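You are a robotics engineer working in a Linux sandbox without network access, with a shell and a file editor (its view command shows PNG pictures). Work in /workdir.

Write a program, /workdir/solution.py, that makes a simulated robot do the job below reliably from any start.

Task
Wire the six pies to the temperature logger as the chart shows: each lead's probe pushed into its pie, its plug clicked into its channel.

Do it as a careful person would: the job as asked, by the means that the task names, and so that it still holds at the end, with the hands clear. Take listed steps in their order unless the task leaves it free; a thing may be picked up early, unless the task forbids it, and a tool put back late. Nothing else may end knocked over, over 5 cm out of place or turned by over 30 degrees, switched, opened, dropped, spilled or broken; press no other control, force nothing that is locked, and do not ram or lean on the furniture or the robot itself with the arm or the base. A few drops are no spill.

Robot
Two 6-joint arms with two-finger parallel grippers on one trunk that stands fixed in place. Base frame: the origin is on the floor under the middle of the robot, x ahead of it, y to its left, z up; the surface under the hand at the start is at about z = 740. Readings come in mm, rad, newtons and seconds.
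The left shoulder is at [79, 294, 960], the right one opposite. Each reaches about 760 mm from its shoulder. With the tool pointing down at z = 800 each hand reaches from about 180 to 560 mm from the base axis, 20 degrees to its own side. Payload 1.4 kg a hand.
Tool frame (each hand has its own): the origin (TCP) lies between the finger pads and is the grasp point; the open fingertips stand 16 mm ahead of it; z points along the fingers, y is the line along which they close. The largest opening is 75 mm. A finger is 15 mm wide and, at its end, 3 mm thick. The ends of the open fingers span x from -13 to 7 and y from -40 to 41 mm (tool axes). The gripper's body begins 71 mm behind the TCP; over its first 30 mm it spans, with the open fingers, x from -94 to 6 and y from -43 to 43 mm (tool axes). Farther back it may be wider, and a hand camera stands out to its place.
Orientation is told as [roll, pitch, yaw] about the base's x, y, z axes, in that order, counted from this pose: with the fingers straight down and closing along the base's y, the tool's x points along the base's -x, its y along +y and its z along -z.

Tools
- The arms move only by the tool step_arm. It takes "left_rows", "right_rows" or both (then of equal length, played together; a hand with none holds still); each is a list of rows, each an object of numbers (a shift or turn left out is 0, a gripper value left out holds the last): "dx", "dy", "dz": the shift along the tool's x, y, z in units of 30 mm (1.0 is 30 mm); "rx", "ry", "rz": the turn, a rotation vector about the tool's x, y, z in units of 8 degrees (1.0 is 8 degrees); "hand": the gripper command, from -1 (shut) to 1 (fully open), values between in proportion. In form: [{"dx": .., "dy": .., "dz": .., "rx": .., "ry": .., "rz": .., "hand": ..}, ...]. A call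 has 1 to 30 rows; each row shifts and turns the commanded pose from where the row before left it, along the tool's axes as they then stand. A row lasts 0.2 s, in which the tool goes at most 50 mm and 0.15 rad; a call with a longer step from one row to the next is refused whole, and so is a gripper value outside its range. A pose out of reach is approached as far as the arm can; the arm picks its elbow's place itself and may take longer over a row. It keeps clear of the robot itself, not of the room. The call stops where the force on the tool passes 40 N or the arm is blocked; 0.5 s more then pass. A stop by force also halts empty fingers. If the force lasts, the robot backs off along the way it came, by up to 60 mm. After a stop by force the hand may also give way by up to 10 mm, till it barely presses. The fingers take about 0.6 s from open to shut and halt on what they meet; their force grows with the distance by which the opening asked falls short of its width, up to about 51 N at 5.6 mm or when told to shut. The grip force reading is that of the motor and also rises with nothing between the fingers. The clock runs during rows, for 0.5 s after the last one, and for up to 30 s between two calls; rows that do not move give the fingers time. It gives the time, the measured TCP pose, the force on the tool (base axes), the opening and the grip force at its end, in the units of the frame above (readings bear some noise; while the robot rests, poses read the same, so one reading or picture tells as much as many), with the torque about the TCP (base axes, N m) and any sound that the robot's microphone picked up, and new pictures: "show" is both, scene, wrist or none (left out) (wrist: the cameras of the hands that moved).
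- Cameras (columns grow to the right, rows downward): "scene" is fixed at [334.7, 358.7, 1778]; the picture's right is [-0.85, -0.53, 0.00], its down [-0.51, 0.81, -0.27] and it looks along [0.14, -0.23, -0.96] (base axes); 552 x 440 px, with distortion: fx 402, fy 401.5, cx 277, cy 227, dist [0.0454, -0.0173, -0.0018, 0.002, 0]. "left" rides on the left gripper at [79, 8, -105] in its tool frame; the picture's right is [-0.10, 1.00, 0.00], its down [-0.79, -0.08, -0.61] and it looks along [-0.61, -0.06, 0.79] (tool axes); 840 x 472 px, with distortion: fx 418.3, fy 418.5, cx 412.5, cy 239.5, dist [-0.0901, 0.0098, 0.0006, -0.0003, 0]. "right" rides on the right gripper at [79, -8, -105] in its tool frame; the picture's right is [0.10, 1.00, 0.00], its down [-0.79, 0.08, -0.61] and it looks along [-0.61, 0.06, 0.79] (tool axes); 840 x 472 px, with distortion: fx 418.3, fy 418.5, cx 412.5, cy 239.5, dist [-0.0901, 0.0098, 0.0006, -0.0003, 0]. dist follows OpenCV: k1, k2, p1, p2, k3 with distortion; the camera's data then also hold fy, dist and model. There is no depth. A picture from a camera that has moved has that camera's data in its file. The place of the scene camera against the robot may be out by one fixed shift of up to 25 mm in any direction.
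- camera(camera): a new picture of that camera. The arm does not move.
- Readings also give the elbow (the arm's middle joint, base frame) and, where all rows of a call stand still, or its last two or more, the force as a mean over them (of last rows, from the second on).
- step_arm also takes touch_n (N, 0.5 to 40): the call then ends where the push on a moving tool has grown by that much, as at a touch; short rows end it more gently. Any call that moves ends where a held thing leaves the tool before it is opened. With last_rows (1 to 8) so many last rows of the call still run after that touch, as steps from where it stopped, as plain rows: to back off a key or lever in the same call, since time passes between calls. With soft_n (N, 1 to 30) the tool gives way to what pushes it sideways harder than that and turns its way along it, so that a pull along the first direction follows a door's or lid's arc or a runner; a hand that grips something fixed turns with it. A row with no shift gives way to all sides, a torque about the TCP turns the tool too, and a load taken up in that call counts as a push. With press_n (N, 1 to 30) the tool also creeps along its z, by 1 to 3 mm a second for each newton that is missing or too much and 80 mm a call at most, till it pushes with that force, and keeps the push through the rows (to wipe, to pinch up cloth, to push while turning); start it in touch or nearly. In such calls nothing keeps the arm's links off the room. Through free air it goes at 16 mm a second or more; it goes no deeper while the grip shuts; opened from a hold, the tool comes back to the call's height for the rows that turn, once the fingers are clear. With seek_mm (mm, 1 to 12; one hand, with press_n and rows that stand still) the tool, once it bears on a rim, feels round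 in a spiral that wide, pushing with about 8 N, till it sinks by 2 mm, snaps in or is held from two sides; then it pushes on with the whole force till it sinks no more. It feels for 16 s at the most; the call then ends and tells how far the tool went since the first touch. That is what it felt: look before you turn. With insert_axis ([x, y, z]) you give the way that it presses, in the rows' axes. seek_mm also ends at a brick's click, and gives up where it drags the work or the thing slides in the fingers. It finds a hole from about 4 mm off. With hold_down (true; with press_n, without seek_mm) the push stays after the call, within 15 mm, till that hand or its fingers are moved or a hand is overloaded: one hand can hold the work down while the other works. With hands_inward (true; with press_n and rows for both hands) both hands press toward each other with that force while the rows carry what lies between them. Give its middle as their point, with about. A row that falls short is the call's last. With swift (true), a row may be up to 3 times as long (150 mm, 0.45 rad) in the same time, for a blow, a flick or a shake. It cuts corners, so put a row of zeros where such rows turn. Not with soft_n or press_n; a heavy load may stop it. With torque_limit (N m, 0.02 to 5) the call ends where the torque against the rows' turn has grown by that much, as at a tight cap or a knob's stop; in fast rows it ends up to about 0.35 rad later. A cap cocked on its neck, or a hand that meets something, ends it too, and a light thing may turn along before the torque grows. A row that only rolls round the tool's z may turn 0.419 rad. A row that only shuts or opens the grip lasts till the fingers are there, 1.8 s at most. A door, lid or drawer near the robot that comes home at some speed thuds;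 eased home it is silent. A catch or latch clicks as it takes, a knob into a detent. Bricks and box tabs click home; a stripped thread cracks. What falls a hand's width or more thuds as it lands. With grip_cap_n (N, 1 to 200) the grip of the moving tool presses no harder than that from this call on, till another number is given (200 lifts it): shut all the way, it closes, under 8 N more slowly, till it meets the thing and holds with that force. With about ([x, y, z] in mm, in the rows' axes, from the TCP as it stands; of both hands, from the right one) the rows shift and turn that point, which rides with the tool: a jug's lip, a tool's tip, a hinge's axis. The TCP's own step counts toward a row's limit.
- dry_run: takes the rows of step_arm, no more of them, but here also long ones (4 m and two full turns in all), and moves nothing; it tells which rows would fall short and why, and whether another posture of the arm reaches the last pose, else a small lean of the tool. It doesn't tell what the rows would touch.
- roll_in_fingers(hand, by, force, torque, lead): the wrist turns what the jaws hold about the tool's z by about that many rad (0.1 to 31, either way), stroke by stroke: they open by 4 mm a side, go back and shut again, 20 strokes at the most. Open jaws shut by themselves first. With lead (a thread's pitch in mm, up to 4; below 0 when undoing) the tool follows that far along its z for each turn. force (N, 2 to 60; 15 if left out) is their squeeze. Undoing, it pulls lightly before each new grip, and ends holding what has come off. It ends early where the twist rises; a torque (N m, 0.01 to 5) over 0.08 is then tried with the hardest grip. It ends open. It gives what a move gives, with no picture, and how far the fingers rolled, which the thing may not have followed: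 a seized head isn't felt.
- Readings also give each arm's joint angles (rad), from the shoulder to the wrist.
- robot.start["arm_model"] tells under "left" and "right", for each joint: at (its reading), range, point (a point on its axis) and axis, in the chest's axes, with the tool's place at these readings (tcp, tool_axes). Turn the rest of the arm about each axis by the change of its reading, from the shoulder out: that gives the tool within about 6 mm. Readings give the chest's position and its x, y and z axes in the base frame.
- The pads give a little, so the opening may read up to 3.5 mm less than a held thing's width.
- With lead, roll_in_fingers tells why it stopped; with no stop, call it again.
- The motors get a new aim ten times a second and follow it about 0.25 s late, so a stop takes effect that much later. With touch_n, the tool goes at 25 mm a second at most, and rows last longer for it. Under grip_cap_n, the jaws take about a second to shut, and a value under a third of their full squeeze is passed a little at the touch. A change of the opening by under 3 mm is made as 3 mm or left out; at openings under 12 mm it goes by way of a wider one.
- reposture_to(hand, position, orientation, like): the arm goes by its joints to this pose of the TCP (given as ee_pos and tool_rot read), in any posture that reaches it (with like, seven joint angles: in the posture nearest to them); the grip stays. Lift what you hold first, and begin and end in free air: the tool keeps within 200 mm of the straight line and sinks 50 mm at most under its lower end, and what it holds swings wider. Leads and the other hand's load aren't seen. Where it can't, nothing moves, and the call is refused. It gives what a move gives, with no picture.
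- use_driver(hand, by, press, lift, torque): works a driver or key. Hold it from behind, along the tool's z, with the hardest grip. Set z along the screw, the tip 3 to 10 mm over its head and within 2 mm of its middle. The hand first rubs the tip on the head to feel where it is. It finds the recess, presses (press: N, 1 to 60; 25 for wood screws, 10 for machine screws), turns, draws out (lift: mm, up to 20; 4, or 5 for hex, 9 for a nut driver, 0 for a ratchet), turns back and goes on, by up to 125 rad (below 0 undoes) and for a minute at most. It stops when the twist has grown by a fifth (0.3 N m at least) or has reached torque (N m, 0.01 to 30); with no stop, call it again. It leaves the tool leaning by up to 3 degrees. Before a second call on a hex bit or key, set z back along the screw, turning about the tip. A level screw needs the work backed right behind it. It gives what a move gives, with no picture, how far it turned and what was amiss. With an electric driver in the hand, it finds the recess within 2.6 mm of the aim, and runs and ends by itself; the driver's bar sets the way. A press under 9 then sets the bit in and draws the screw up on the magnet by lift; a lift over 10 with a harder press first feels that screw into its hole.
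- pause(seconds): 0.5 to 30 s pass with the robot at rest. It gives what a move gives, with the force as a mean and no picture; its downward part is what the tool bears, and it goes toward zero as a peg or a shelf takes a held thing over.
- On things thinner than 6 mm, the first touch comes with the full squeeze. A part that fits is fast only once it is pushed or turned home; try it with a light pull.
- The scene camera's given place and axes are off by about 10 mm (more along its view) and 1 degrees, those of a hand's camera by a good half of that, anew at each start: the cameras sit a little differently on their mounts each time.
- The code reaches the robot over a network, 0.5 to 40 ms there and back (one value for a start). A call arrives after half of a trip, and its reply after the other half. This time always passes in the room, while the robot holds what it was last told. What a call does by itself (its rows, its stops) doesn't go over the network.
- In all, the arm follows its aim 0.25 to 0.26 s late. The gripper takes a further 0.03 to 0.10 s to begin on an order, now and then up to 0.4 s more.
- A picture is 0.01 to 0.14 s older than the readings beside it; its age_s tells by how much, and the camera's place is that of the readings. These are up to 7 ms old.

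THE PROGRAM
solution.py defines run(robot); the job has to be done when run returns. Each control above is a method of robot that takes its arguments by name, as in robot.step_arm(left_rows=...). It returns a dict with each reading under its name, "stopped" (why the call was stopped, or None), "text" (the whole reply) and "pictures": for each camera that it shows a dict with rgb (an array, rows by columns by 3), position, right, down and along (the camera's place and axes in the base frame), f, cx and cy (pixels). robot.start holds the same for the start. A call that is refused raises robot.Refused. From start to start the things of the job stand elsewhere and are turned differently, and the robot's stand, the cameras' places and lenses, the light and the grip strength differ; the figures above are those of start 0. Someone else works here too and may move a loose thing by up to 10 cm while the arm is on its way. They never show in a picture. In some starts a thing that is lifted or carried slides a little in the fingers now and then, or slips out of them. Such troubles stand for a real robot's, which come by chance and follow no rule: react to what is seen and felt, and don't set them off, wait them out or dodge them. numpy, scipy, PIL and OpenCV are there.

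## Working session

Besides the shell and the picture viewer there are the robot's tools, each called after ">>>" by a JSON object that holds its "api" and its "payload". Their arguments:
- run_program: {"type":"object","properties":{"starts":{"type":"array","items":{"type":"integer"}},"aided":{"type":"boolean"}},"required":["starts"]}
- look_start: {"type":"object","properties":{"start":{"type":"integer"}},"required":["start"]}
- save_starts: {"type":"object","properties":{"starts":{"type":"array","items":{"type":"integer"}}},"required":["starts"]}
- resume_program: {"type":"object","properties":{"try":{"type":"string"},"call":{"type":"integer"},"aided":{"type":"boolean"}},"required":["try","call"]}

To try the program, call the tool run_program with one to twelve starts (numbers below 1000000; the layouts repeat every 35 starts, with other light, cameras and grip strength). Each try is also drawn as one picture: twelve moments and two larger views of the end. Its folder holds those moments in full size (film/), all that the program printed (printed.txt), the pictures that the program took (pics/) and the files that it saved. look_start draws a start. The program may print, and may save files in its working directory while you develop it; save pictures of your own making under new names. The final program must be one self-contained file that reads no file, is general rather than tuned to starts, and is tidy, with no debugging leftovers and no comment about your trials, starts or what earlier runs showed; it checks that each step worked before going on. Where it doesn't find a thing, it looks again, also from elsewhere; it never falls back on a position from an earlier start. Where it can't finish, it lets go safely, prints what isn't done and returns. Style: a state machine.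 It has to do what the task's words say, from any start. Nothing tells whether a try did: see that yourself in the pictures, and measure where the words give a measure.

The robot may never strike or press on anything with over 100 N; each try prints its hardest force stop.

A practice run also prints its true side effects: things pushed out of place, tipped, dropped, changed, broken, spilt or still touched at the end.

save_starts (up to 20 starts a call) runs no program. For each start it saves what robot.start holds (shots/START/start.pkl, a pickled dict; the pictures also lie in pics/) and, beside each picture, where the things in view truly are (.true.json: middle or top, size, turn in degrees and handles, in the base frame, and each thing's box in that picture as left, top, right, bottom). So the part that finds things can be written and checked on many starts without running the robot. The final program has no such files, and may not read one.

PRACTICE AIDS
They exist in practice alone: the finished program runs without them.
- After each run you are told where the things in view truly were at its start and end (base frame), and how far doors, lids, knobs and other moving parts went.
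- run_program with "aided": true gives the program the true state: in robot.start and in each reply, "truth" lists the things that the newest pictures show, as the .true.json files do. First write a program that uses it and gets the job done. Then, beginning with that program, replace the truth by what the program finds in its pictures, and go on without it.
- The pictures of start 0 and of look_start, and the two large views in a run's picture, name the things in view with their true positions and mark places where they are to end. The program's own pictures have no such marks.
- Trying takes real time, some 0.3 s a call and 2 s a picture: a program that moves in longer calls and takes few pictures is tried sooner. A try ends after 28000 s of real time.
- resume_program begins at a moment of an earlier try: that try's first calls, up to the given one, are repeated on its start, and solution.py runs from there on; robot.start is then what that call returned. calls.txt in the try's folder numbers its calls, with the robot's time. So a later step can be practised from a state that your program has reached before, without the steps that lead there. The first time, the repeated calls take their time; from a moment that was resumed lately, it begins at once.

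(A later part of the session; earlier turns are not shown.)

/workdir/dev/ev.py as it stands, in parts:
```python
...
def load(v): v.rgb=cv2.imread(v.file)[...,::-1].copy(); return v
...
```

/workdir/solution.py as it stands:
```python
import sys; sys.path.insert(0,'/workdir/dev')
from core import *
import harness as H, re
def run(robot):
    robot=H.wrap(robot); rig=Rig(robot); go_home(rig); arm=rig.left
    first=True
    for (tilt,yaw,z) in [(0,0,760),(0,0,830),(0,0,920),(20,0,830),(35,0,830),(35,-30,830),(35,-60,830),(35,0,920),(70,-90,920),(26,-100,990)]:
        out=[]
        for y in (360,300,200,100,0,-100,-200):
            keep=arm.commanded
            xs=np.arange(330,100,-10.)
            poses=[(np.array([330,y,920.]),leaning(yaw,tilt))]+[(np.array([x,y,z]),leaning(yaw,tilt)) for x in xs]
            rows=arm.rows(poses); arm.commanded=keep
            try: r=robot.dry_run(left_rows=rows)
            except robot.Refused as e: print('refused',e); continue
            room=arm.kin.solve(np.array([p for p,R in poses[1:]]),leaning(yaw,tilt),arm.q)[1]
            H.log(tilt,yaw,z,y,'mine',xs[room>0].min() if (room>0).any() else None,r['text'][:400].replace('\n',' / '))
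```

View /workdir/start0/pics/000_scene.png

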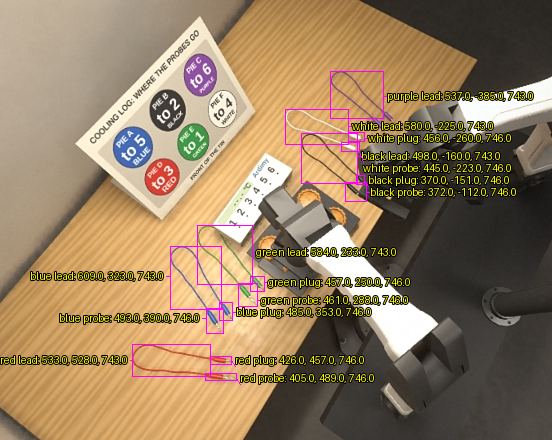

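```bash
cd /workdir; ls runs/017_start1 runs/018_start1 runs/019_start1 runs/020_start1; sed -n 1,110p runs/017_start1/log.txt | cut -c1-190; cat dev/t24.py dev/t25.py dev/t26.py
```

```text
runs/017_start1:
calls.txt
ck
dbg
film
film.png
log.txt
pics
printed.txt
solution.py
trace.txt
trail.pkl
views.pkl

runs/018_start1:
calls.txt
dbg
film
film.png
log.txt
pics
printed.txt
solution.py
trace.txt
trail.pkl
views.pkl

runs/019_start1:
calls.txt
film
film.png
pics
printed.txt
solution.py
trace.txt
trail.pkl

runs/020_start1:
calls.txt
film
film.png
log.txt
pics
printed.txt
solution.py
trace.txt
trail.pkl
[0 0] STATE survey
[65 67] STATE choose
[65 67] STATE green_plug_seek
[67 68] ends green | probe [295.1 315.3 745.8] 16 q0.77 s0.98 l0.27 f1.00 True | plug [301.9 278.1 745.8] 16 q0.77 s0.91 l0.23 f1.00 True
[69 70] ends green | probe [294.7 315.9 745.8] 16 q0.81 s1.15 l0.54 f1.00 True | plug [301.6 278.7 745.8] 15 q0.78 s1.06 l0.39 f1.00 True
[69 70] STATE green_plug_pick
[69 70] grasp plan 0.0 0.0 gap 42 room 0.81
[71 71] refit [3.  0.5 0. ] 15.2 q0.85 seen1.00
[73 72] refit [1.  1.6 0. ] 15.3 q0.80 seen1.00
[74 74] nudge left asked [ 1.3  2.1 -9.8] left [ 0.2 -0.5 -1.2] F [-2.7 -0.3  1.2]
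[75 75] nudge left asked [ 0.2 -0.5 -4.2] left [-0.2  0.1 -1.9] F [1.8 1.9 7. ]
[76 76] nudge left asked [-0.2  0.1 -4.9] left [-0.2  0.3 -4.7] F [-0.8  0.6  4.8]
[77 76] refit [ 0.1 -1.2  0. ] 15.1 q0.83 seen1.00
[77 76] at table [ 1.3 -0.8  0.1] table 741.6
[78 77] gripped 10.4 [1.  1.1 0.1]
[80 79] in hand [ 1.3 -0.1  9.9] [100.    0.6  -1.6] q0.76 seen0.75 w10.4
[80 79] STATE green_plug_swing
[80 79] meeting [-30. 130.  35.  20.] room 0.64
[83 88] nudge right asked [ 16.6  25.7 -10.5] left [ 1.5 -0.7 -0.3] F [-0.3 -1.2  0. ]
[85 90] nudge right asked [  0.6  -8.2 -19.1] left [-0.9 -4.  -7.9] F [-0.7 -0.3  0.8]
[85 90] pushed 76 reached 93 aim 43 lever 28 [-0.1 -1.2 -1.3] 11.2 6.4
[86 92] nudge right asked [  9.4 -16.4 -20.1] left [  2.7  -9.7 -12.6] F [-0.6  0.3  0.4]
[86 92] pushed 36 reached 73 aim 43 lever 26 [ 0.3 -0.7 -0.6] 11.5 5.5
[87 94] nudge right asked [ 15.  -18.7 -13.8] left [  6.1 -10.1  -5.1] F [ 0.2  3.  -0.3]
[87 94] pushed 6 reached 43 aim 43 lever 26 [-0.1  0.1  0.1] 11.5 5.5
[90 98] watch [ 1.8 -0.   4.7] swing 51.0 q0.97 seen1.00
[92 103] nudge right asked [ 16.2  24.3 -10.6] left [ 1.7  0.5 -0.1] F [-0.3 -1.4  0.1]
[94 106] nudge right asked [ 12.1 -12.  -12.1] left [ 2.3 -4.6 -5.2] F [-0.8  0.2  0.7]
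[94 106] pushed 36 reached 44 aim 23 lever 24 [-0.4 -0.1 -1.4] 11.2 5.6
[95 107] nudge right asked [ 10.7 -11.2  -6.7] left [ 7.2 -9.3 -6.3] F [ 0.   2.2 -1.4]
[95 107] pushed 15 reached 40 aim 23 lever 24 [-0.5 -0.8 -1. ] 11.2 5.9
[96 109] nudge right asked [ 14.4 -13.8  -4.9] left [ 8.9 -9.9 -4.1] F [-1.4  3.5 -1.7]
[96 109] pushed -2 reached 33 aim 23 lever 25 [ 0.6 -0.8 -1.4] 11.2 5.7
[97 110] nudge right asked [ 13.2 -12.1  -2.1] left [ 11.2 -11.   -2.1] F [-2.2  1.6 -1.4]
[97 110] pushed -12 reached 31 aim 23 lever 24 [ 0.  -0.6 -1.2] 11.2 5.6
[98 112] nudge right asked [ 14.5 -12.4  -0. ] left [ 12.4 -11.    0.3] F [-2.   3.1 -1.6]
[98 112] pushed -20 reached 27 aim 23 lever 24 [ 0.7 -2.5 -0.1] 11.2 6.3
[99 114] nudge right asked [ 14.  -11.6   1.5] left [12.8 -9.5  2.2] F [-1.8  0.4 -1. ]
[99 114] pushed -24 reached 22 aim 23 lever 25 [-0.4  0.  -1.2] 11.2 5.6
[102 118] watch [ 0.2 -0.   3.8] swing 35.1 q0.97 seen1.00
[103 122] STATE green_plug_enter
[105 124] in hand [ 0.2 -0.2 12.8] [58.8 -0.6 80.9] q0.74 seen0.77 w10.4
[105 124] holes [(6, [0.4, 0.1]), (7, [0.3, 0.1]), (8, [0.3, 0.1])]
[106 125] nudge left asked [ -2.6   1.4 -11.7] left [-0.5  0.6 -1. ] F [0.2 0.2 0.2]
[107 125] in hand [ 0.1 -0.2 13. ] [58.  -0.5 81.5] q0.74 seen0.77 w10.4
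[107 125] holes [(6, [1.6, 0.1]), (7, [1.6, -0.1]), (8, [1.5, -0.2])]
[108 126] nudge left asked [  0.1   1.  -10.2] left [-0.9 -0.4 -1.3] F [-0.2 -0.4  1.1]
[109 126] follow [0.6 0.3] match 0.97
[109 126] aim [0.7 0.1 5.1]
[110 128] nudge left asked [-0.6  0.  -8.1] left [-0.6 -0.3 -2. ] F [-1.   0.1  3.5]
[111 128] follow [0.3 0.6] match 0.94
[111 128] touch [ 0.8  0.2 -0.8] [-1.   0.1  3.5]
[111 128] resting [-0.3  0.5  0. ]
[112 129] nudge left asked [ 0.3 -0.4 14. ] left [ 0.7 -0.8  1.9] F [-0.7 -0.7 -0.8]
[113 131] nudge left asked [ 0.7 -0.8 -8.1] left [ 0.5 -0.5  0.9] F [-0.1 -0.1 -0.2]
[114 131] follow [ 0.9 -0.2] match 0.95
[114 131] aim [-0.8  1.3  2.6]
[115 132] nudge left asked [ 0.6 -1.1 -5.7] left [-0.9  0.8 -2.8] F [-1.3 -0.8  6.8]
[116 132] follow [ 0.1 -1.6] match 0.94
[116 132] touch [ 1.7  0.7 -0. ] [-1.3 -0.8  6.8]
[116 132] resting [1.7 0.7 0. ]
[117 133] nudge left asked [-1.5 -0.7 14. ] left [ 1.  -0.3  2.1] F [-0.4  1.  -0.9]
[118 134] nudge left asked [ 1.  -0.3 -7.9] left [-0.5 -0.1  0.8] F [-3.9  2.4 -0.3]
[119 134] follow [-1.2  0.2] match 0.97
[119 134] aim [ 0.7 -1.3  4.1]
[120 136] nudge left asked [-0.6  1.3 -7.1] left [-1.2  0.6 -3.7] F [-4.  -0.3  3.8]
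[121 136] follow [0.  0.2] match 0.92
[121 136] touch [ 1.  -1.   0.2] [-4.  -0.3  3.8]
[121 136] resting [ 1.3 -1.1  0. ]
[122 137] nudge left asked [-1.1  1.  14. ] left [ 1.2 -0.4  2. ] F [-0.3 -1.  -0.8]
[123 138] nudge left asked [ 1.2 -0.4 -8. ] left [ 0.3  0.8 -0.3] F [-0.4  0.2  0.1]
[124 138] follow [ 0.2 -0.9] match 0.92
[124 138] aim [-0.2  0.1  4.1]
[125 139] nudge left asked [ 0.2 -0.1 -7.1] left [-0.   0.7 -1.9] F [-0.7  1.4  3.2]
[126 140] nudge left asked [-0.   0.7 -4.9] left [-0.5 -0.7 -5.2] F [ 0.1 -1.4  3.3]
[127 140] follow [ 0.9 -0.7] match 0.89
[127 140] touch [ 0.2  0.4 -1. ] [ 0.1 -1.4  3.3]
[127 140] resting [-1.2  0.9  0. ]
[128 142] nudge left asked [ 1.3 -0.9 14. ] left [ 1.9 -0.3  2.4] F [ 0.5  0.3 -1.4]
[129 143] nudge left asked [ 1.9 -0.3 -7.6] left [-0.2 -0.7  0.2] F [-2.6  0.3  0.2]
[130 143] follow [ 0.3 -0.6] match 0.89
[130 143] aim [0.5 0.8 4.1]
[131 144] nudge left asked [-0.4 -0.7 -7.1] left [ 0.4  0.4 -4.1] F [ 2.7 -1.5  2.5]
[132 144] follow [ 0.6 -2.2] match 0.87
[132 144] touch [-0.2  1.   0.7] [ 2.7 -1.5  2.5]
[132 144] resting [0.8 0.7 0. ]
[133 146] nudge left asked [-0.8 -0.7 14. ] left [0.9 0.8 1.9] F [ 0.  -0.2 -0.1]
[134 147] nudge left asked [ 0.9  0.8 -8.1] left [-0.1 -0.6 -0.3] F [-0.2 -0.3 -0.3]
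[135 147] follow [0.8 0.1] match 0.87
[135 147] aim [-0.5 -1.6  4.5]
[136 148] nudge left asked [ 0.5  1.6 -7.5] left [ 0.4 -0.5 -2. ] F [-2.4  0.1  4.3]
[137 148] follow [ 1.3 -0.3] match 0.84
[137 148] touch [-0.5  0.8 -1.2] [-2.4  0.1  4.3]
[137 148] resting [-2.1  1.3  0. ]
[138 149] nudge left asked [ 2.2 -1.3 14. ] left [1.5 0.  2.4] F [-0.6 -0.7 -0.8]
[139 150] nudge left asked [ 1.5  0.  -7.6] left [-0.3 -0.4 -0.5] F [0.3 0.7 0.6]
[140 150] follow [ 0.4 -0.4] match 0.82
[140 150] aim [0.8 0.7 4.9]
[141 152] nudge left asked [-0.7 -0.7 -7.9] left [-0.8  0.9 -4.2] F [-2.1  0.   3.6]
[142 152] follow [-0.2 -1.4] match 0.82
[142 152] touch [1.6 0.1 1.3] [-2.1  0.   3.6]
[142 152] resting [ 3.4 -0.5  0. ]
[143 153] nudge left asked [-3.1  0.5 14. ] left [1.5 0.7 2.6] F [-3.9  1.8 -0.2]
[144 154] nudge left asked [ 1.5  0.7 -7.4] left [-0.6 -0.6  0.4] F [-0.6 -0.1  0.5]
[145 154] follow [1.  0.1] match 0.80
[145 154] aim [-0.1 -0.9  3.3]
[146 155] nudge left asked [ 0.2  1.  -6.3] left [-0.4  0.6 -2. ] F [-0.4  0.   3.7]
[147 155] follow [ 0.9 -0.4] match 0.80
[147 155] touch [ 0.5  0.  -1. ] [-0.4  0.   3.7]
[147 155] resting [-0.8  0.5  0. ]
import sys,glob; sys.path.insert(0,'dev')
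from core import *
import harness as H
rows=[r for f in glob.glob('runs/017*/trail.pkl') for n,r in H.records(f) if np.ndim(r[4])==0 and r[4]>0]
for name in('left','right'):
    R=[r for r in rows if r[0]==name]
    q=np.array([r[1] for r in R]); tr=np.degrees([r[2] for r in R]); way=np.array([r[3] for r in R])
    print(name,len(R),'mean',tr.mean(0).round(2).tolist(),'sd',tr.std(0).round(2).tolist(), 'sd after way',(tr-np.degrees(STICKING)*way).std(0).round(2).tolist())
import sys; sys.path.insert(0,'dev')
from ev import *
from multiprocessing import Pool
def f(run):
    out=[]
    for x in one(run):
        if x[5]=='ok' and x[6]>.95:
            e=x[7]; s=Sight(x[8],x[3]); b=s.band(e,s.logs,19,28,[-3.6,-1.2,-.6,0,.6,1.2,3.6])
            if len(b): out.append((x[4],np.median(norm(b[:,1:-1,None]-b[:,None,[0,-1]]).min(2).max(1))))
    return out
r=sum(Pool(2).map(f,['013_start5','013_start9','013_start6','013_start7']),[])
for k in('plug','probe'): print(k,np.percentile([v for a,v in r if a==k],[0,5,25,50,75,95,100]).round(2).tolist())
import sys; sys.path.insert(0,'dev')
from ev import *
import core
H.log=lambda *a: out.append(' '.join(map(str,a)))
ims=[]
for run in ['017_start0','017_start1','017_start8']:
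    vs=views(run); rig=pickle.load(open(sorted(glob.glob(f'runs/{run}/ck/*choose.pkl'),key=lambda f:int(f.split('/')[-1].split('_')[0]))[0],'rb')).rig; rig.standing=set()
    sv=[]
    for a in rig.arms:
        for s in a.sightings:
            v=[v for v in vs if norm(v.read_pose[0]-s.read_pose[0])<.01][0]; s.rgb=load(v).rgb; s.mount=a.camera_mount; sv.append(s)
    t0=time.time(); tops=Top(rig,'tin',sv),Top(rig,'logger',sv); print('build',time.time()-t0)
    ims+=[np.uint8(128+127*cv2.resize(t.look,(256,178))) for t in tops]
    last=None
    for v in vs:
        if v.tag!=last and v.tag.endswith(('enter','release','seek')):
            load(v); out=[]; t0=time.time()
            v.arm=getattr(rig,v.arm); v.arm.locate(v)
            for t in tops: t.match(v)
            if v.n<400: print(run[-1],v.n,v.tag[-7:],*out,f'{time.time()-t0:.1f}s')
        last=v.tag
cv2.imwrite('tmp/m.png',np.hstack(ims))
```

```bash
cd /workdir; cat runs/018_start1/solution.py; cut -c1-170 runs/018_start1/log.txt | head -70; grep -n "def pressing" -A14 old/p2_arm.py
```

```text
import sys; sys.path.insert(0,'/workdir/dev')
from core import *
import harness as H, time, os
def run(robot):
    job=H.load('017_start1/ck/103_green_plug_enter.pkl',robot)
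    rig,arm,held,colour,index=job.rig,job.arm,job.held,'green',6
    hole = rig.holes[index]
    yaw = best_yaw(arm, held, hole)[0]
    off=np.zeros(3)
    over = lambda height: upright_pose(held, hole + off+ height * UP, yaw)
    arm.move(over(70), over(25))
    view = arm.look()
    held = in_hand(view, colour, held, (5, 2, 1, 0, 1), (3, 1.5, 2, .7, 2))
    hole = sight_hole(rig, arm, view, index)
    for o in [(0,0),(1.5,0),(-1.5,0),(0,1.5),(0,-2),(3,0),(-3,0),(0,3),(-2,-2)]:
        off=np.r_[o,0]
        arm.nudge(*over(14),free=False); arm.nudge(*over(4))
        view=arm.look()
        px=find_holes(view,'socket',hole,(20,20)); f=view.on_plane(px,hole[2]); ray=view.rays(px[norm(f-hole).argmin()])
        hole=view.pos+ray*(ray@(rig.holes[index]-view.pos))
        target=Target(view,hole,held)
        arm.nudge(*over(-3),free=False)
        def state():
            view=arm.look(); h=target.follow(view,held); e=held.carried(*arm.pose)
            H.draw(view,[e],'s',60,3,[h]); return e.tip-h
        out=[o,state(),arm.force]
        p,R=arm.read_pose
        for r0,r1 in ((.5,2),(2,3.5),(3.5,5)):
            poses=[]
            for k in range(1,9):
                F=about_z(45*k)[:,0]*(r0+(r1-r0)*k/8)-5*UP
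                poses.append(arm.kin.forward(arm.joints_for(arm.pressing(p,R,F,p+R@held.tip))+arm.sag)[:2])
            poses.append(arm.kin.forward(arm.joints_for(arm.pressing(p,R,-5*UP,p+R@held.tip))+arm.sag)[:2])
            rig.drive({arm:poses},contact=True)
            s=state(); out+=['|',arm.read_pose[0]-p,s,round(arm.force[2],1)]
            if s[2]<-3: break
        print(*out)
[105 124] in hand [ 0.1 -0.2 13. ] [59.2 -0.4 80.6] q0.74 seen0.77 w10.4
[105 124] holes [(6, [0.1, -0.0]), (7, [0.1, -0.0]), (8, [-0.1, 0.1])]
[106 125] nudge left asked [ -3.3   1.1 -11.5] left [-0.3  0.2  0.6] F [-1.7  1.8  0.6]
[107 126] nudge left asked [-0.3  0.2 -9.4] left [-0.1 -0.8 -0.9] F [ 1.7 -0.6  1.8]
[109 127] nudge left asked [ 0.7 -0.1 -7.1] left [-0.5 -0.7 -2.2] F [-3.  -0.3  2.3]
[110 127] follow [0.7 0.8] match 0.99
[112 130] follow [-1.2  0.1] match 0.97
[113 131] nudge left asked [ 3.4 -0.4 18.8] left [ 0.8 -0.2  2. ] F [ 0.1  0.1 -0.6]
[114 133] nudge left asked [ 0.8 -0.2 -8. ] left [-0.2  0.4 -0. ] F [-0.4  0.7  0.3]
[116 134] nudge left asked [ 0.1  0.5 -6.8] left [-1.6 -0.5 -2.6] F [0.6 0.5 0.4]
[117 134] follow [0.2 0.7] match 0.99
[119 136] follow [-2.6  0.8] match 0.98
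[121 139] follow [-3.2  0.6] match 0.97
[123 141] follow [-2.9 -1.3] match 0.97
[124 143] nudge left asked [-8.3  0.1 15.8] left [ 0.7 -0.2  2.4] F [ 0.3 -0.2 -1.5]
[125 144] nudge left asked [ 0.7 -0.2 -7.6] left [-0.9 -1.  -0.5] F [ 1.9 -1.4  0.6]
[127 145] nudge left asked [-0.8 -0.6 -7.5] left [ 0.2  1.4 -0.5] F [0.1 0.4 1.4]
[128 145] follow [-0.3 -2. ] match 0.98
[130 147] follow [-2.9 -0.7] match 0.96
[131 149] nudge left asked [ 2.2  2.1 19.3] left [1.8 1.  2.1] F [ 0.   0.8 -0.1]
[132 150] nudge left asked [ 1.8  1.  -7.9] left [ 0.4  0.5 -0.2] F [-0.8 -0.6  0.2]
[134 151] nudge left asked [ 0.3  0.2 -7.3] left [-0.7  0.5 -2.5] F [-1.4 -0.6  3.9]
[135 151] follow [ 0.1 -0.2] match 0.99
[137 154] follow [-2.   0.2] match 0.97
[138 155] nudge left asked [ 1.7 -2.5 18.6] left [-0.1  0.3  1.2] F [ 0.5  0.4 -0.6]
[139 157] nudge left asked [-0.1  0.3 -8.8] left [-0.5  0.7 -1. ] F [0.1 1.4 0.6]
[141 158] nudge left asked [-0.7 -0.3 -7.8] left [-0.  -0.4 -2.4] F [-0.5  1.   2.9]
[142 158] follow [-0.1 -0.3] match 0.99
[144 160] follow [-2.2  1. ] match 0.96
[145 162] nudge left asked [ 4.7 -0.2 18.7] left [1.  0.8 2.3] F [ 3.  -1.  -1.8]
[146 163] nudge left asked [ 1.   0.8 -7.7] left [-1.8 -0.3 -1.5] F [-0.5 -0.5  0.4]
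[148 164] nudge left asked [-2.  -0.4 -8.7] left [-0.7  0.2 -2.5] F [ 2.7 -1.6  4.9]
[149 164] follow [ 0.4 -1.3] match 0.98
[151 166] follow [-2.6  0.4] match 0.97
[153 169] follow [-2.7 -0.8] match 0.96
[155 171] follow [-2.7 -0.1] match 0.97
[156 173] nudge left asked [-8.4 -0.2 15.6] left [ 0.7 -1.   1.3] F [-0.2 -0.2 -0.9]
[157 174] nudge left asked [ 0.7 -1.  -8.7] left [0.3 1.  0.2] F [ 0.1  0.  -0.3]
[159 175] nudge left asked [ 0.2  0.1 -6.5] left [-1.7 -0.8 -1.9] F [-0.3 -0.6  0.7]
[160 175] follow [0.3 2.3] match 1.00
[162 178] follow [-2.3  1.3] match 0.98
[164 180] follow [-1.3  0.9] match 0.98
[165 182] nudge left asked [ 1.4  2.1 18.2] left [1.8 0.2 2.2] F [ 1.5 -1.3 -1. ]
[166 183] nudge left asked [ 1.8  0.2 -7.8] left [ 0.7 -0.7 -0.3] F [0.6 0.  0.2]
[168 184] nudge left asked [ 1.1  0.5 -7.4] left [-0.1  0.2 -2.1] F [-4.6  1.4  3.5]
[169 184] follow [-0.7 -0.7] match 0.99
[171 186] follow [-2.8  0.2] match 0.98
[173 189] follow [-3.2  0.3] match 0.97
[175 192] follow [-2.1 -1.7] match 0.97
[176 193] nudge left asked [-5.3 -6.9 15.6] left [ 1.1 -0.1  2. ] F [ 0.1  0.  -0.6]
[177 194] nudge left asked [ 1.1 -0.1 -8. ] left [-0.6 -0.5 -1.3] F [ 2.4 -0.1  0.3]
[179 196] nudge left asked [-0.4 -0.2 -8.1] left [-0.7  0.1 -1.7] F [-1.2 -0.7  0.3]
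[180 196] follow [-0.2 -0.8] match 0.99
[182 198] follow [-2.8 -0.8] match 0.97
141:    def pressing(self, p, R, force, point):
142-        """The pose to command so that the tool stays at the read pose (p, R) and pushes with a force at a point."""
143-        q = self.joints_for((p, R))
144-        _, _, points, axes = self.kin.forward(q)
145-        torque = np.cross(axes, (point - points) / 1000) @ force
146-        return self.kin.forward(q + torque / STIFFNESS)[:2]
147-
148-    def stay(self, rows=1, opening=None, **options):
149-        return self.rig.drive({self: [self.commanded] * rows}, opening, **options)
150-
151-    def view(self, picture):
152-        view = View(picture)
153-        view.arm, view.q, view.direction = self, self.q, self.direction
154-        view.width, view.read_pose = self.width, (view.pos, view.R)
155-        view.wood, view.mount = self.wood, self.camera_mount
```

```bash
cd /workdir; ls runs/017_start1/dbg | head -40; ls runs/017_start1/ck; grep -h TROUBLE runs/017*/log.txt | cut -d']' -f2 | sort | uniq -c | sort -rn
```

```text
0067_ends.png
0069_ends.png
0071_refit.png
0073_refit.png
0077_refit.png
0080_hand.png
0090_watch.png
0102_watch.png
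0105_hand.png
0107_hand.png
0109_aim.png
0111_touch.png
0114_aim.png
0116_touch.png
0119_aim.png
0121_touch.png
0124_aim.png
0127_touch.png
0130_aim.png
0132_touch.png
0135_aim.png
0137_touch.png
0140_aim.png
0142_touch.png
0145_aim.png
0147_touch.png
0149_trouble.png
0154_ends.png
0156_ends.png
0158_refit.png
0160_refit.png
0165_refit.png
0168_hand.png
0178_watch.png
0181_hand.png
0183_hand.png
0185_aim.png
0188_aim.png
0191_touch.png
0201_left.png
103_green_plug_enter.pkl
148_green_plug_recover.pkl
152_choose.pkl
152_purple_plug_seek.pkl
156_purple_plug_pick.pkl
168_purple_plug_swing.pkl
179_purple_plug_enter.pkl
191_purple_plug_push.pkl
198_purple_plug_release.pkl
202_choose.pkl
202_red_plug_seek.pkl
206_red_plug_pick.pkl
216_red_plug_swing.pkl
229_red_plug_enter.pkl
248_red_plug_push.pkl
256_red_plug_release.pkl
260_choose.pkl
260_white_plug_seek.pkl
266_white_plug_pick.pkl
283_white_plug_swing.pkl
297_white_plug_enter.pkl
338_white_plug_push.pkl
343_white_plug_release.pkl
347_black_plug_seek.pkl
347_choose.pkl
367_black_plug_recover.pkl
371_blue_plug_seek.pkl
371_choose.pkl
375_blue_plug_pick.pkl
390_blue_plug_swing.pkl
403_blue_plug_enter.pkl
450_blue_plug_recover.pkl
454_choose.pkl
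454_green_plug_seek.pkl
458_green_plug_pick.pkl
473_green_plug_swing.pkl
487_green_plug_enter.pkl
532_green_plug_recover.pkl
536_black_plug_seek.pkl
536_choose.pkl
558_black_plug_recover.pkl
562_blue_plug_seek.pkl
562_choose.pkl
588_blue_plug_recover.pkl
592_blue_probe_seek.pkl
592_choose.pkl
65_choose.pkl
65_green_plug_seek.pkl
69_green_plug_pick.pkl
80_green_plug_swing.pkl
     14  TROUBLE the tip does not find its hole
      8  TROUBLE the hole is not seen
      6  TROUBLE the black plug is not found
      5  TROUBLE the blue plug is not found
      3  TROUBLE the white plug has moved
      2  TROUBLE the white plug is not found
      2  TROUBLE the red plug is not found
      2  TROUBLE the purple plug is not found
      2  TROUBLE the fingers did not close on the blue plug alone
      1  TROUBLE the red plug does not snap in
      1  TROUBLE the held green plug is not seen from the side
      1  TROUBLE the green plug does not snap in
      1  TROUBLE the fingers did not close on the black plug alone
      1  TROUBLE a pose is out of the right arm's reach
```

```bash
cd /workdir; cat dev/mont.py; D=runs/017_start1/dbg; python3 dev/mont.py tmp/m.png 2 0.9 $D/0067_ends.png $D/0069_ends.png $D/0201_left.png $D/0149_trouble.png; ls runs/017_start1/pics | sed -n 1,200p | grep png | tr '\n' ' '
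```

```text
import sys,cv2,numpy as np
# mont.py out cols scale files...
out,cols,sc=sys.argv[1],int(sys.argv[2]),float(sys.argv[3])
ims=[]
for f in sys.argv[4:]:
    crop=None
    if '@' in f: f,c=f.split('@'); crop=list(map(int,c.split(',')))
    im=cv2.imread(f)
    if crop: im=im[crop[1]:crop[3],crop[0]:crop[2]]
    im=cv2.resize(im,None,fx=sc,fy=sc,interpolation=cv2.INTER_AREA if sc<1 else cv2.INTER_CUBIC)
    cv2.putText(im,f.split('/')[-1][:-4],(4,14),0,.5,(0,255,255),1)
    ims.append(im)
H=max(i.shape[0] for i in ims);W=max(i.shape[1] for i in ims)
ims=[cv2.copyMakeBorder(i,0,H-i.shape[0],0,W-i.shape[1],0) for i in ims]
while len(ims)%cols: ims.append(np.zeros_like(ims[0]))
cv2.imwrite(out,np.vstack([np.hstack(ims[i:i+cols]) for i in range(0,len(ims),cols)]))
000_left.png 000_right.png 000_scene.png 003_left.png 004_right.png 006_left.png 007_right.png 010_left.png 011_right.png 013_left.png 015_left.png 019_left.png 021_left.png 023_left.png 025_left.png 028_left.png 030_left.png 032_left.png 035_left.png 037_left.png 040_left.png 042_left.png 044_left.png 046_left.png 049_left.png 053_right.png 055_right.png 057_right.png 060_right.png 062_right.png 065_right.png 067_right.png 069_right.png 071_right.png 074_right.png 077_left.png 080_left.png 082_left.png 084_left.png 089_left.png 092_left.png 105_right.png 120_right.png 124_left.png 126_left.png 128_left.png 130_left.png 134_left.png 136_left.png 139_left.png 141_left.png 145_left.png 148_left.png 151_left.png 154_left.png 157_left.png 159_left.png 162_left.png 164_left.png 168_left.png 170_left.png 172_left.png 178_right.png 180_right.png 182_right.png 184_right.png 190_right.png 193_right.png 205_left.png 208_right.png 210_right.png 212_right.png 216_right.png 219_right.png 230_right.png 233_left.png 235_left.png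 237_left.png 239_left.png 243_left.png 246_left.png 260_right.png 263_left.png 265_left.png 267_left.png 269_left.png 272_left.png 275_left.png 278_left.png 281_left.png 293_left.png 296_right.png 298_right.png 300_right.png 302_right.png 304_right.png 310_right.png 315_right.png 318_right.png 332_left.png 
```

View /workdir/tmp/m.png

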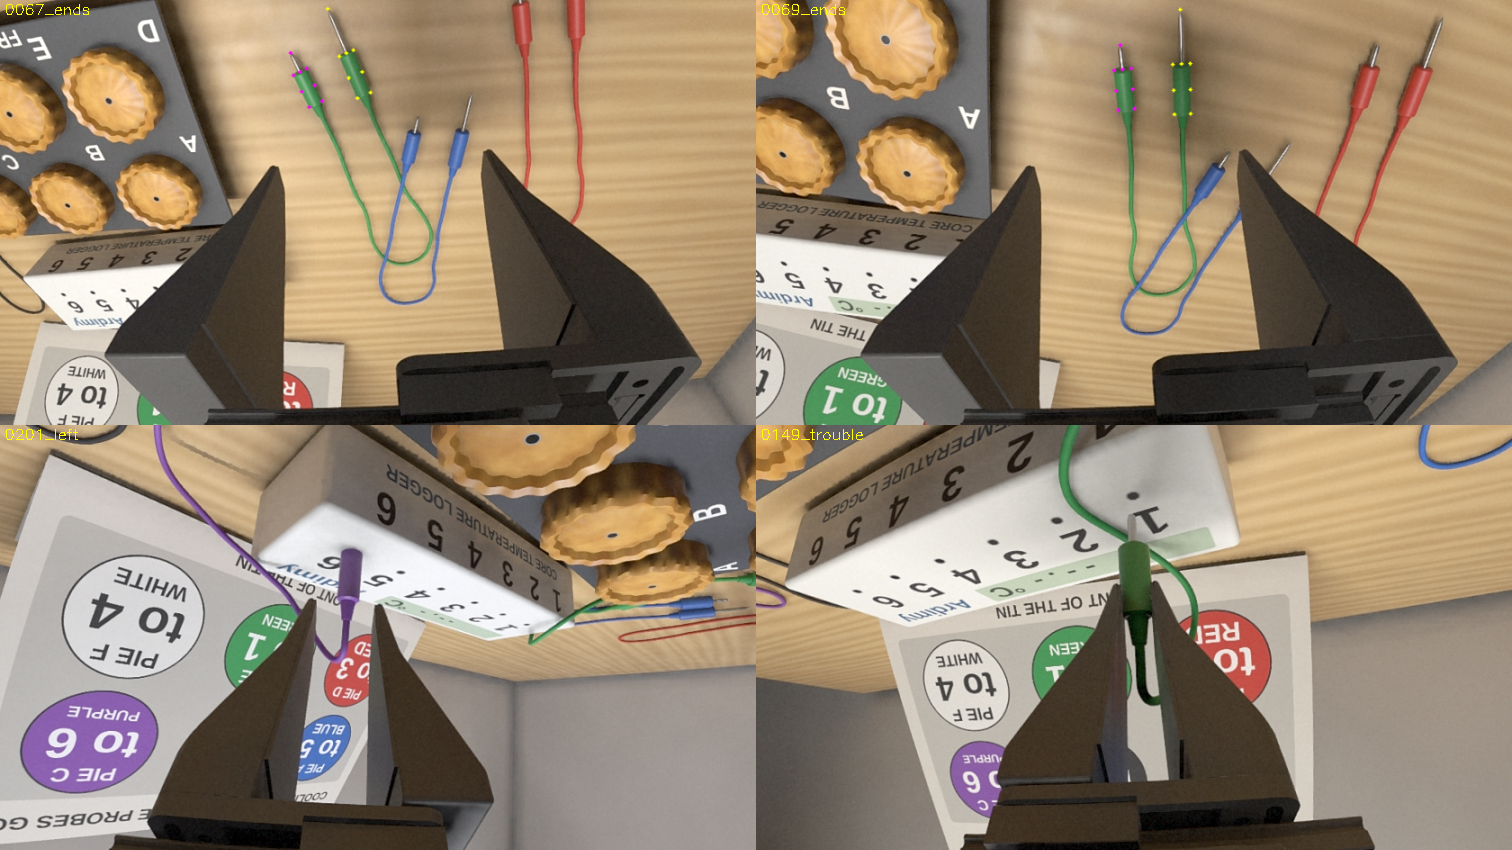

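```bash
cd /workdir; cat runs/019_start1/solution.py | head -40; ls runs/019_start1/pics runs/016_start1/pics runs/015_start1/pics | grep -v json | tr '\n' ' '; cat runs/016_start1/solution.py
```

```text
import sys; sys.path.insert(0,'/workdir/dev')
from core import *
import harness as H, re
def run(robot):
    robot=H.wrap(robot); rig=Rig(robot); go_home(rig); arm=rig.left
    first=True
    for (tilt,yaw,z) in [(0,0,760),(0,0,830),(0,0,920),(20,0,830),(35,0,830),(35,-30,830),(35,-60,830),(35,0,920),(70,-90,920),(26,-100,990)]:
        out=[]
        for y in (360,300,200,100,0,-100,-200):
            keep=arm.commanded
            xs=np.arange(330,100,-10.)
            poses=[(np.array([330,y,920.]),leaning(yaw,tilt))]+[(np.array([x,y,z]),leaning(yaw,tilt)) for x in xs]
            rows=arm.rows(poses); arm.commanded=keep
            try: r=robot.dry_run(left_rows=rows)
            except robot.Refused as e: print('refused',e); continue
            room=arm.kin.solve(np.array([p for p,R in poses[1:]]),leaning(yaw,tilt),arm.q)[1]
            H.log(tilt,yaw,z,y,'mine',xs[room>0].min() if (room>0).any() else None,r['text'][:400].replace('\n',' / '))
runs/015_start1/pics: 131_left.png 132_left.png 135_left.png 137_left.png 139_left.png 141_left.png 143_left.png 145_left.png 148_left.png 150_left.png 152_left.png 154_left.png 156_left.png  runs/016_start1/pics: 132_left.png 133_left.png 135_left.png 137_left.png 139_left.png 141_left.png 143_left.png 146_left.png 148_left.png 150_left.png 152_left.png 154_left.png 156_left.png 160_left.png  runs/019_start1/pics: 000_left.png 000_right.png 000_scene.png import sys; sys.path.insert(0,'/workdir/dev')
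from core import *
import harness as H, time, os
def run(robot):
    rig=H.load('014_start1/ck/*_entered.pkl',robot)
    arm=rig.left; held=rig.held; target=rig.target
    p0,R0=arm.read_pose
    hole=target.follow(arm.look(),held)
    for f in (4,8,12,16,20,24,28,32,15,5,0):
        p=np.r_[p0[:2],arm.read_pose[0][2]]
        r=rig.drive({arm:[arm.pressing(p-UP*(3 if f>0 else 0),R0,-UP*f,p+R0@held.tip)]*3},contact=True)
        v=arm.look(); hole=target.follow(v,held)
        tip=held.carried(*arm.pose).tip
        H.draw(v,[held.carried(*arm.pose)],'push',90,2,[hole])
        print(f,tip-hole,arm.read_pose[0]-p0,arm.force,r['stopped'],[l for l in r['text'].split('\n') if 'heard' in l],H.ROBOT.truth.get('green probe',{}).get('centre'))
    arm.stay(2,opening=24)
    p,R=arm.pose
    arm.move((p-25*R[:,2],R),(p-25*R[:,2]+[-40,0,40],R),step=15)
    v=arm.look(); H.draw(v,[],'after',sc=1)
    print(H.ROBOT.truth.get('green probe'))
    go_home(rig)
    print(H.ROBOT.truth.get('pie tin'))
```

```bash
cd /workdir; for r in 006 007 008; do echo $r; ls runs/${r}_start1/pics | grep -v json | tr '\n' ' '; done; P=runs/007_start1/pics; python3 dev/mont.py tmp/m.png 2 0.9 $(ls $P/*.png | tail -6)
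```

```text
006
080_left.png 082_left.png 090_left.png 096_left.png 099_left.png 101_left.png 103_left.png 106_right.png 108_right.png 109_left.png 007
111_left.png 113_right.png 114_left.png 117_right.png 118_left.png 120_right.png 121_left.png 124_right.png 125_left.png 127_right.png 128_left.png 132_right.png 133_left.png 008ls: cannot access 'runs/008_start1/pics': No such file or directory
```

View /workdir/tmp/m.png

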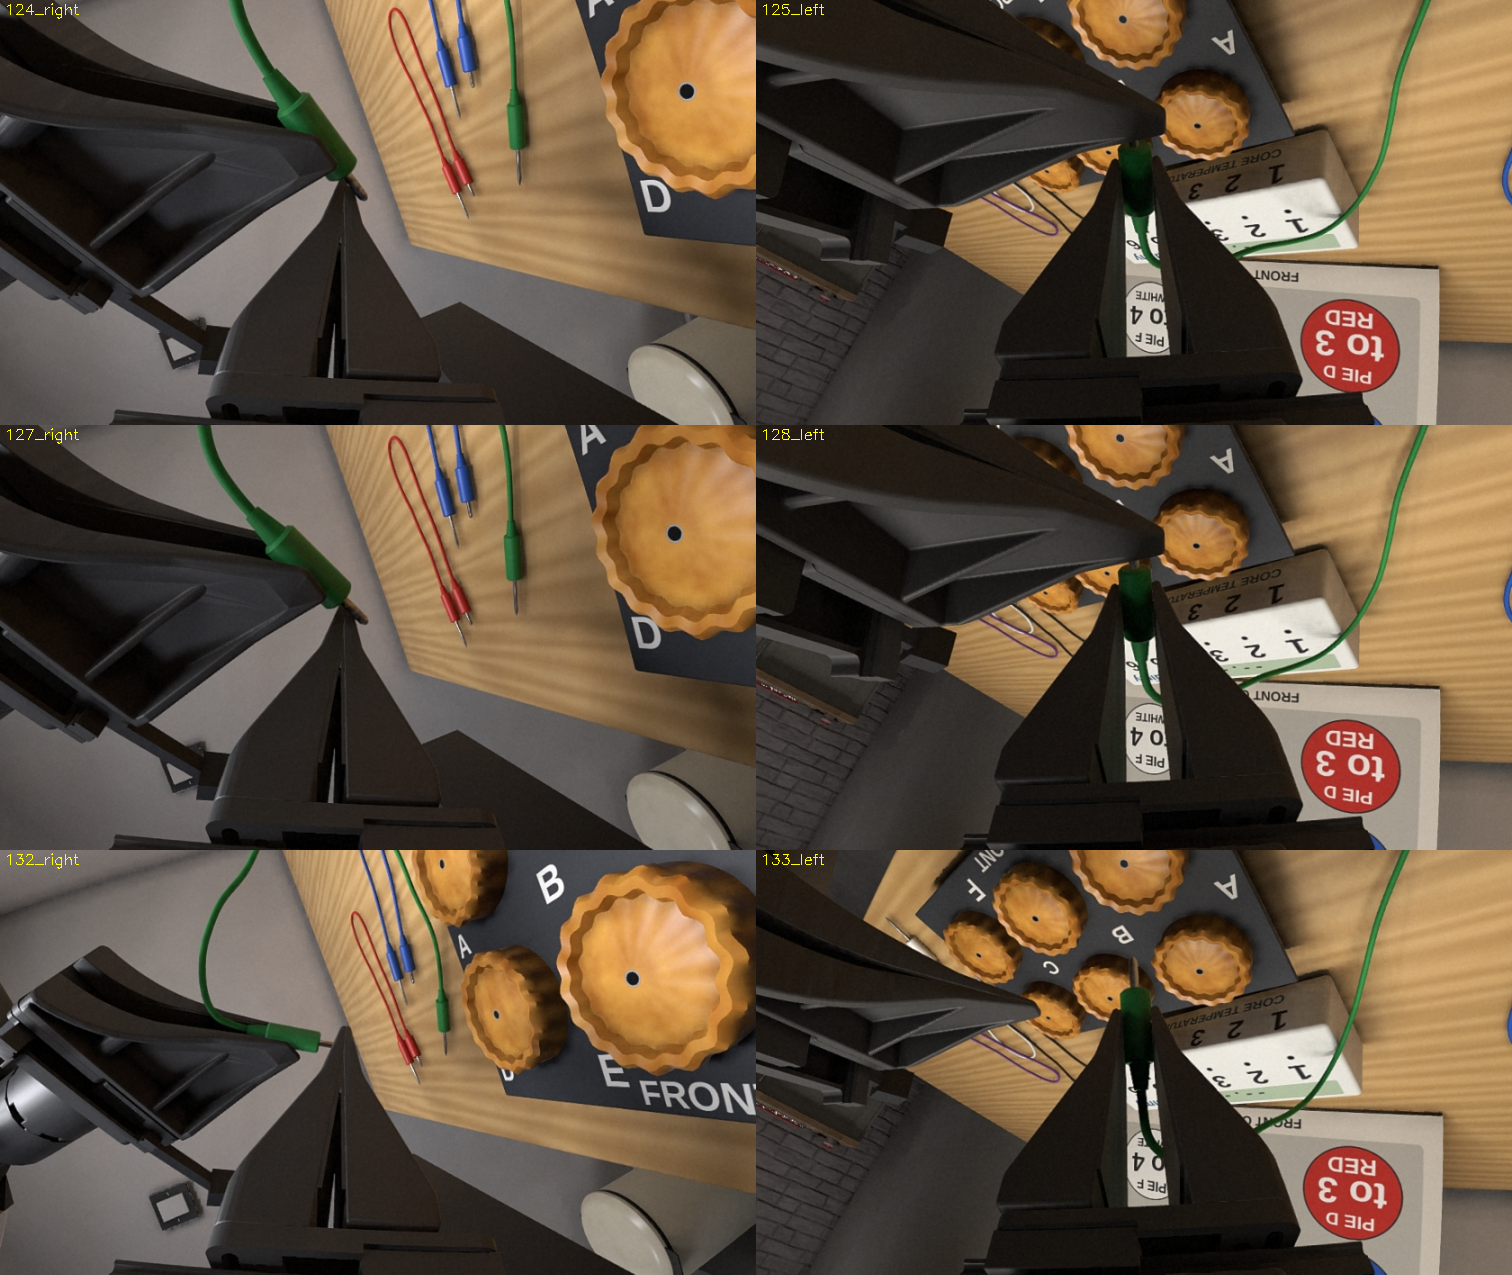

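```bash
cd /workdir; for s in 0 1 2 3 5 8; do echo start $s; grep -h "at table\|gripped" runs/017_start$s/log.txt | cut -d']' -f2- | sed 's/ at table//; s/table //; s/ gripped \([0-9.]*\).*/ G\1;/' | tr -d '\n' | tr -s ' ' | cut -c1-900; echo; done; ls shots | wc -l; python3 - <<'E'
import json
print([(t['name'],t.get('centre'),t.get('yaw')) for t in json.load(open('/workdir/shots/3/pics/000_scene.true.json'))][:30] if 1 else 0)
E
```

```text
start 0
 [1.9 0.5 0.5] 741.7 [ 0.1 -2.3 0.8] 741.3 G10.6; [-1.4 -0.1 0. ] 739.2 G10.6; [0.3 1.7 0. ] 741.3 G10.9; [-3.6 -0.6 0. ] 736.8 [ 1.9 -1.2 0. ] 736.3 [ 2.1 -0.6 0. ] 735.9 G10.6; [ 0.3 -0.4 0.1] 737.7 G10.6; [2.7 0.5 0. ] 744.4 [-1. -1.7 0. ] 744.8 G10.6; [-0.8 0.5 0. ] 744.8 G10.6; [-1. -1.1 0.1] 742.5 G10.2; [ 2.2 -2.2 2.4] 743.8 [-4.8 4.5 5.4] 735.5

start 1
 [ 1.3 -0.8 0.1] 741.6 G10.4; [-0.8 -0.6 0.1] 738.4 G10.4; [1.1 0.4 0. ] 742.4 G10.4; [-6.1 0.7 -0. ] 738.7 [0.9 0.3 0. ] 738.8 G10.4; [ 2.1 -0.7 0. ] 742.0 [ 0.5 -1.3 0. ] 742.2 G10.8; [1.3 2.6 0.1] 743.8 [ 0.1 -1.4 0. ] 744.9 G10.4;

start 2
 [ 0.3 -0.8 0. ] 740.4 G10.6; [0.5 0.3 0. ] 741.0 G10.6; [3.5 0.6 0. ] 743.7 [-1.4 -0.3 0. ] 743.7 G10.6; [-1.1 -0.8 0.1] 740.4 G10.8; [ 1.4 -0.2 0.1] 739.9 G10.3; [ 3.3 -3.9 0.1] 743.7 [ 3.5 -4.3 0. ] 744.0 [ 4. -4.6 0.1] 744.0 G1.5; [ 2.6 -3.2 2.2] 740.4 [ 3.1 -3.9 2. ] 742.8 [ 0.5 -3.8 2.8] 743.8 G10.1; [ 5.2 -4.4 0. ] 743.4 [ 1.8 -3.5 0.1] 743.8 [-0.7 -3.1 0. ] 744.2 G1.3;

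start 3
 [0.6 0.8 4. ] 740.9 G10.3; [ 0.4 -0.1 0. ] 740.9 G10.5; [2.8 0.1 0. ] 742.0 [-0.3 -1.1 0. ] 742.1 G10.5; [ 2.3 -1.1 0.5] 739.9 [ 0.7 -0.3 0.7] 739.9 G10.3; [ 0.7 -0. 0. ] 740.0 G10.5;

start 5
 [-4.9 -1. 1.6] 735.4 [2.9 0.4 0.4] 735.8 [-2. -0.8 1.1] 735.8 G9.6; [0.2 0.4 0. ] 740.5 G10.9; [0.8 0.4 0. ] 739.1 G10.6; [-0.3 -1.1 0. ] 739.8 G10.6; [ 2.5 -1.2 0. ] 748.6 [ 4. -0.3 0. ] 748.5 [ 0.9 -0.8 0. ] 748.4 G1.6; [-2.8 0. 0. ] 736.4 [ 1. -0.6 0. ] 736.4 G10.6; [-0.8 -1.5 0.1] 735.0 G10.9; [-2.2 0.5 0. ] 744.2 [-2.3 0.4 0. ] 744.3 [ 0.2 -1.6 0.1] 742.5 G10.6;

start 8
 [-0.1 0.7 0. ] 741.2 G10.6; [ 1.5 -0.3 0.1] 739.6 [0.5 0.8 0. ] 739.4 G10.6; [ 0.6 -0.1 0. ] 742.1 G10.9; [ 0. -0.4 0. ] 739.0 G10.4; [-0.5 0.3 0. ] 737.1 G10.6; [ 4.8 -2.4 0. ] 741.5 [-0.8 1.3 0. ] 741.4 G10.6; [-2.4 4.5 0. ] 741.2 [ 1.9 -1.7 0. ] 742.0 [1.9 0.5 0. ] 741.4 G10.4;

40Traceback (most recent call last):
  File "<stdin>", line 2, in <module>
TypeError: string indices must be integers, not 'str'
```

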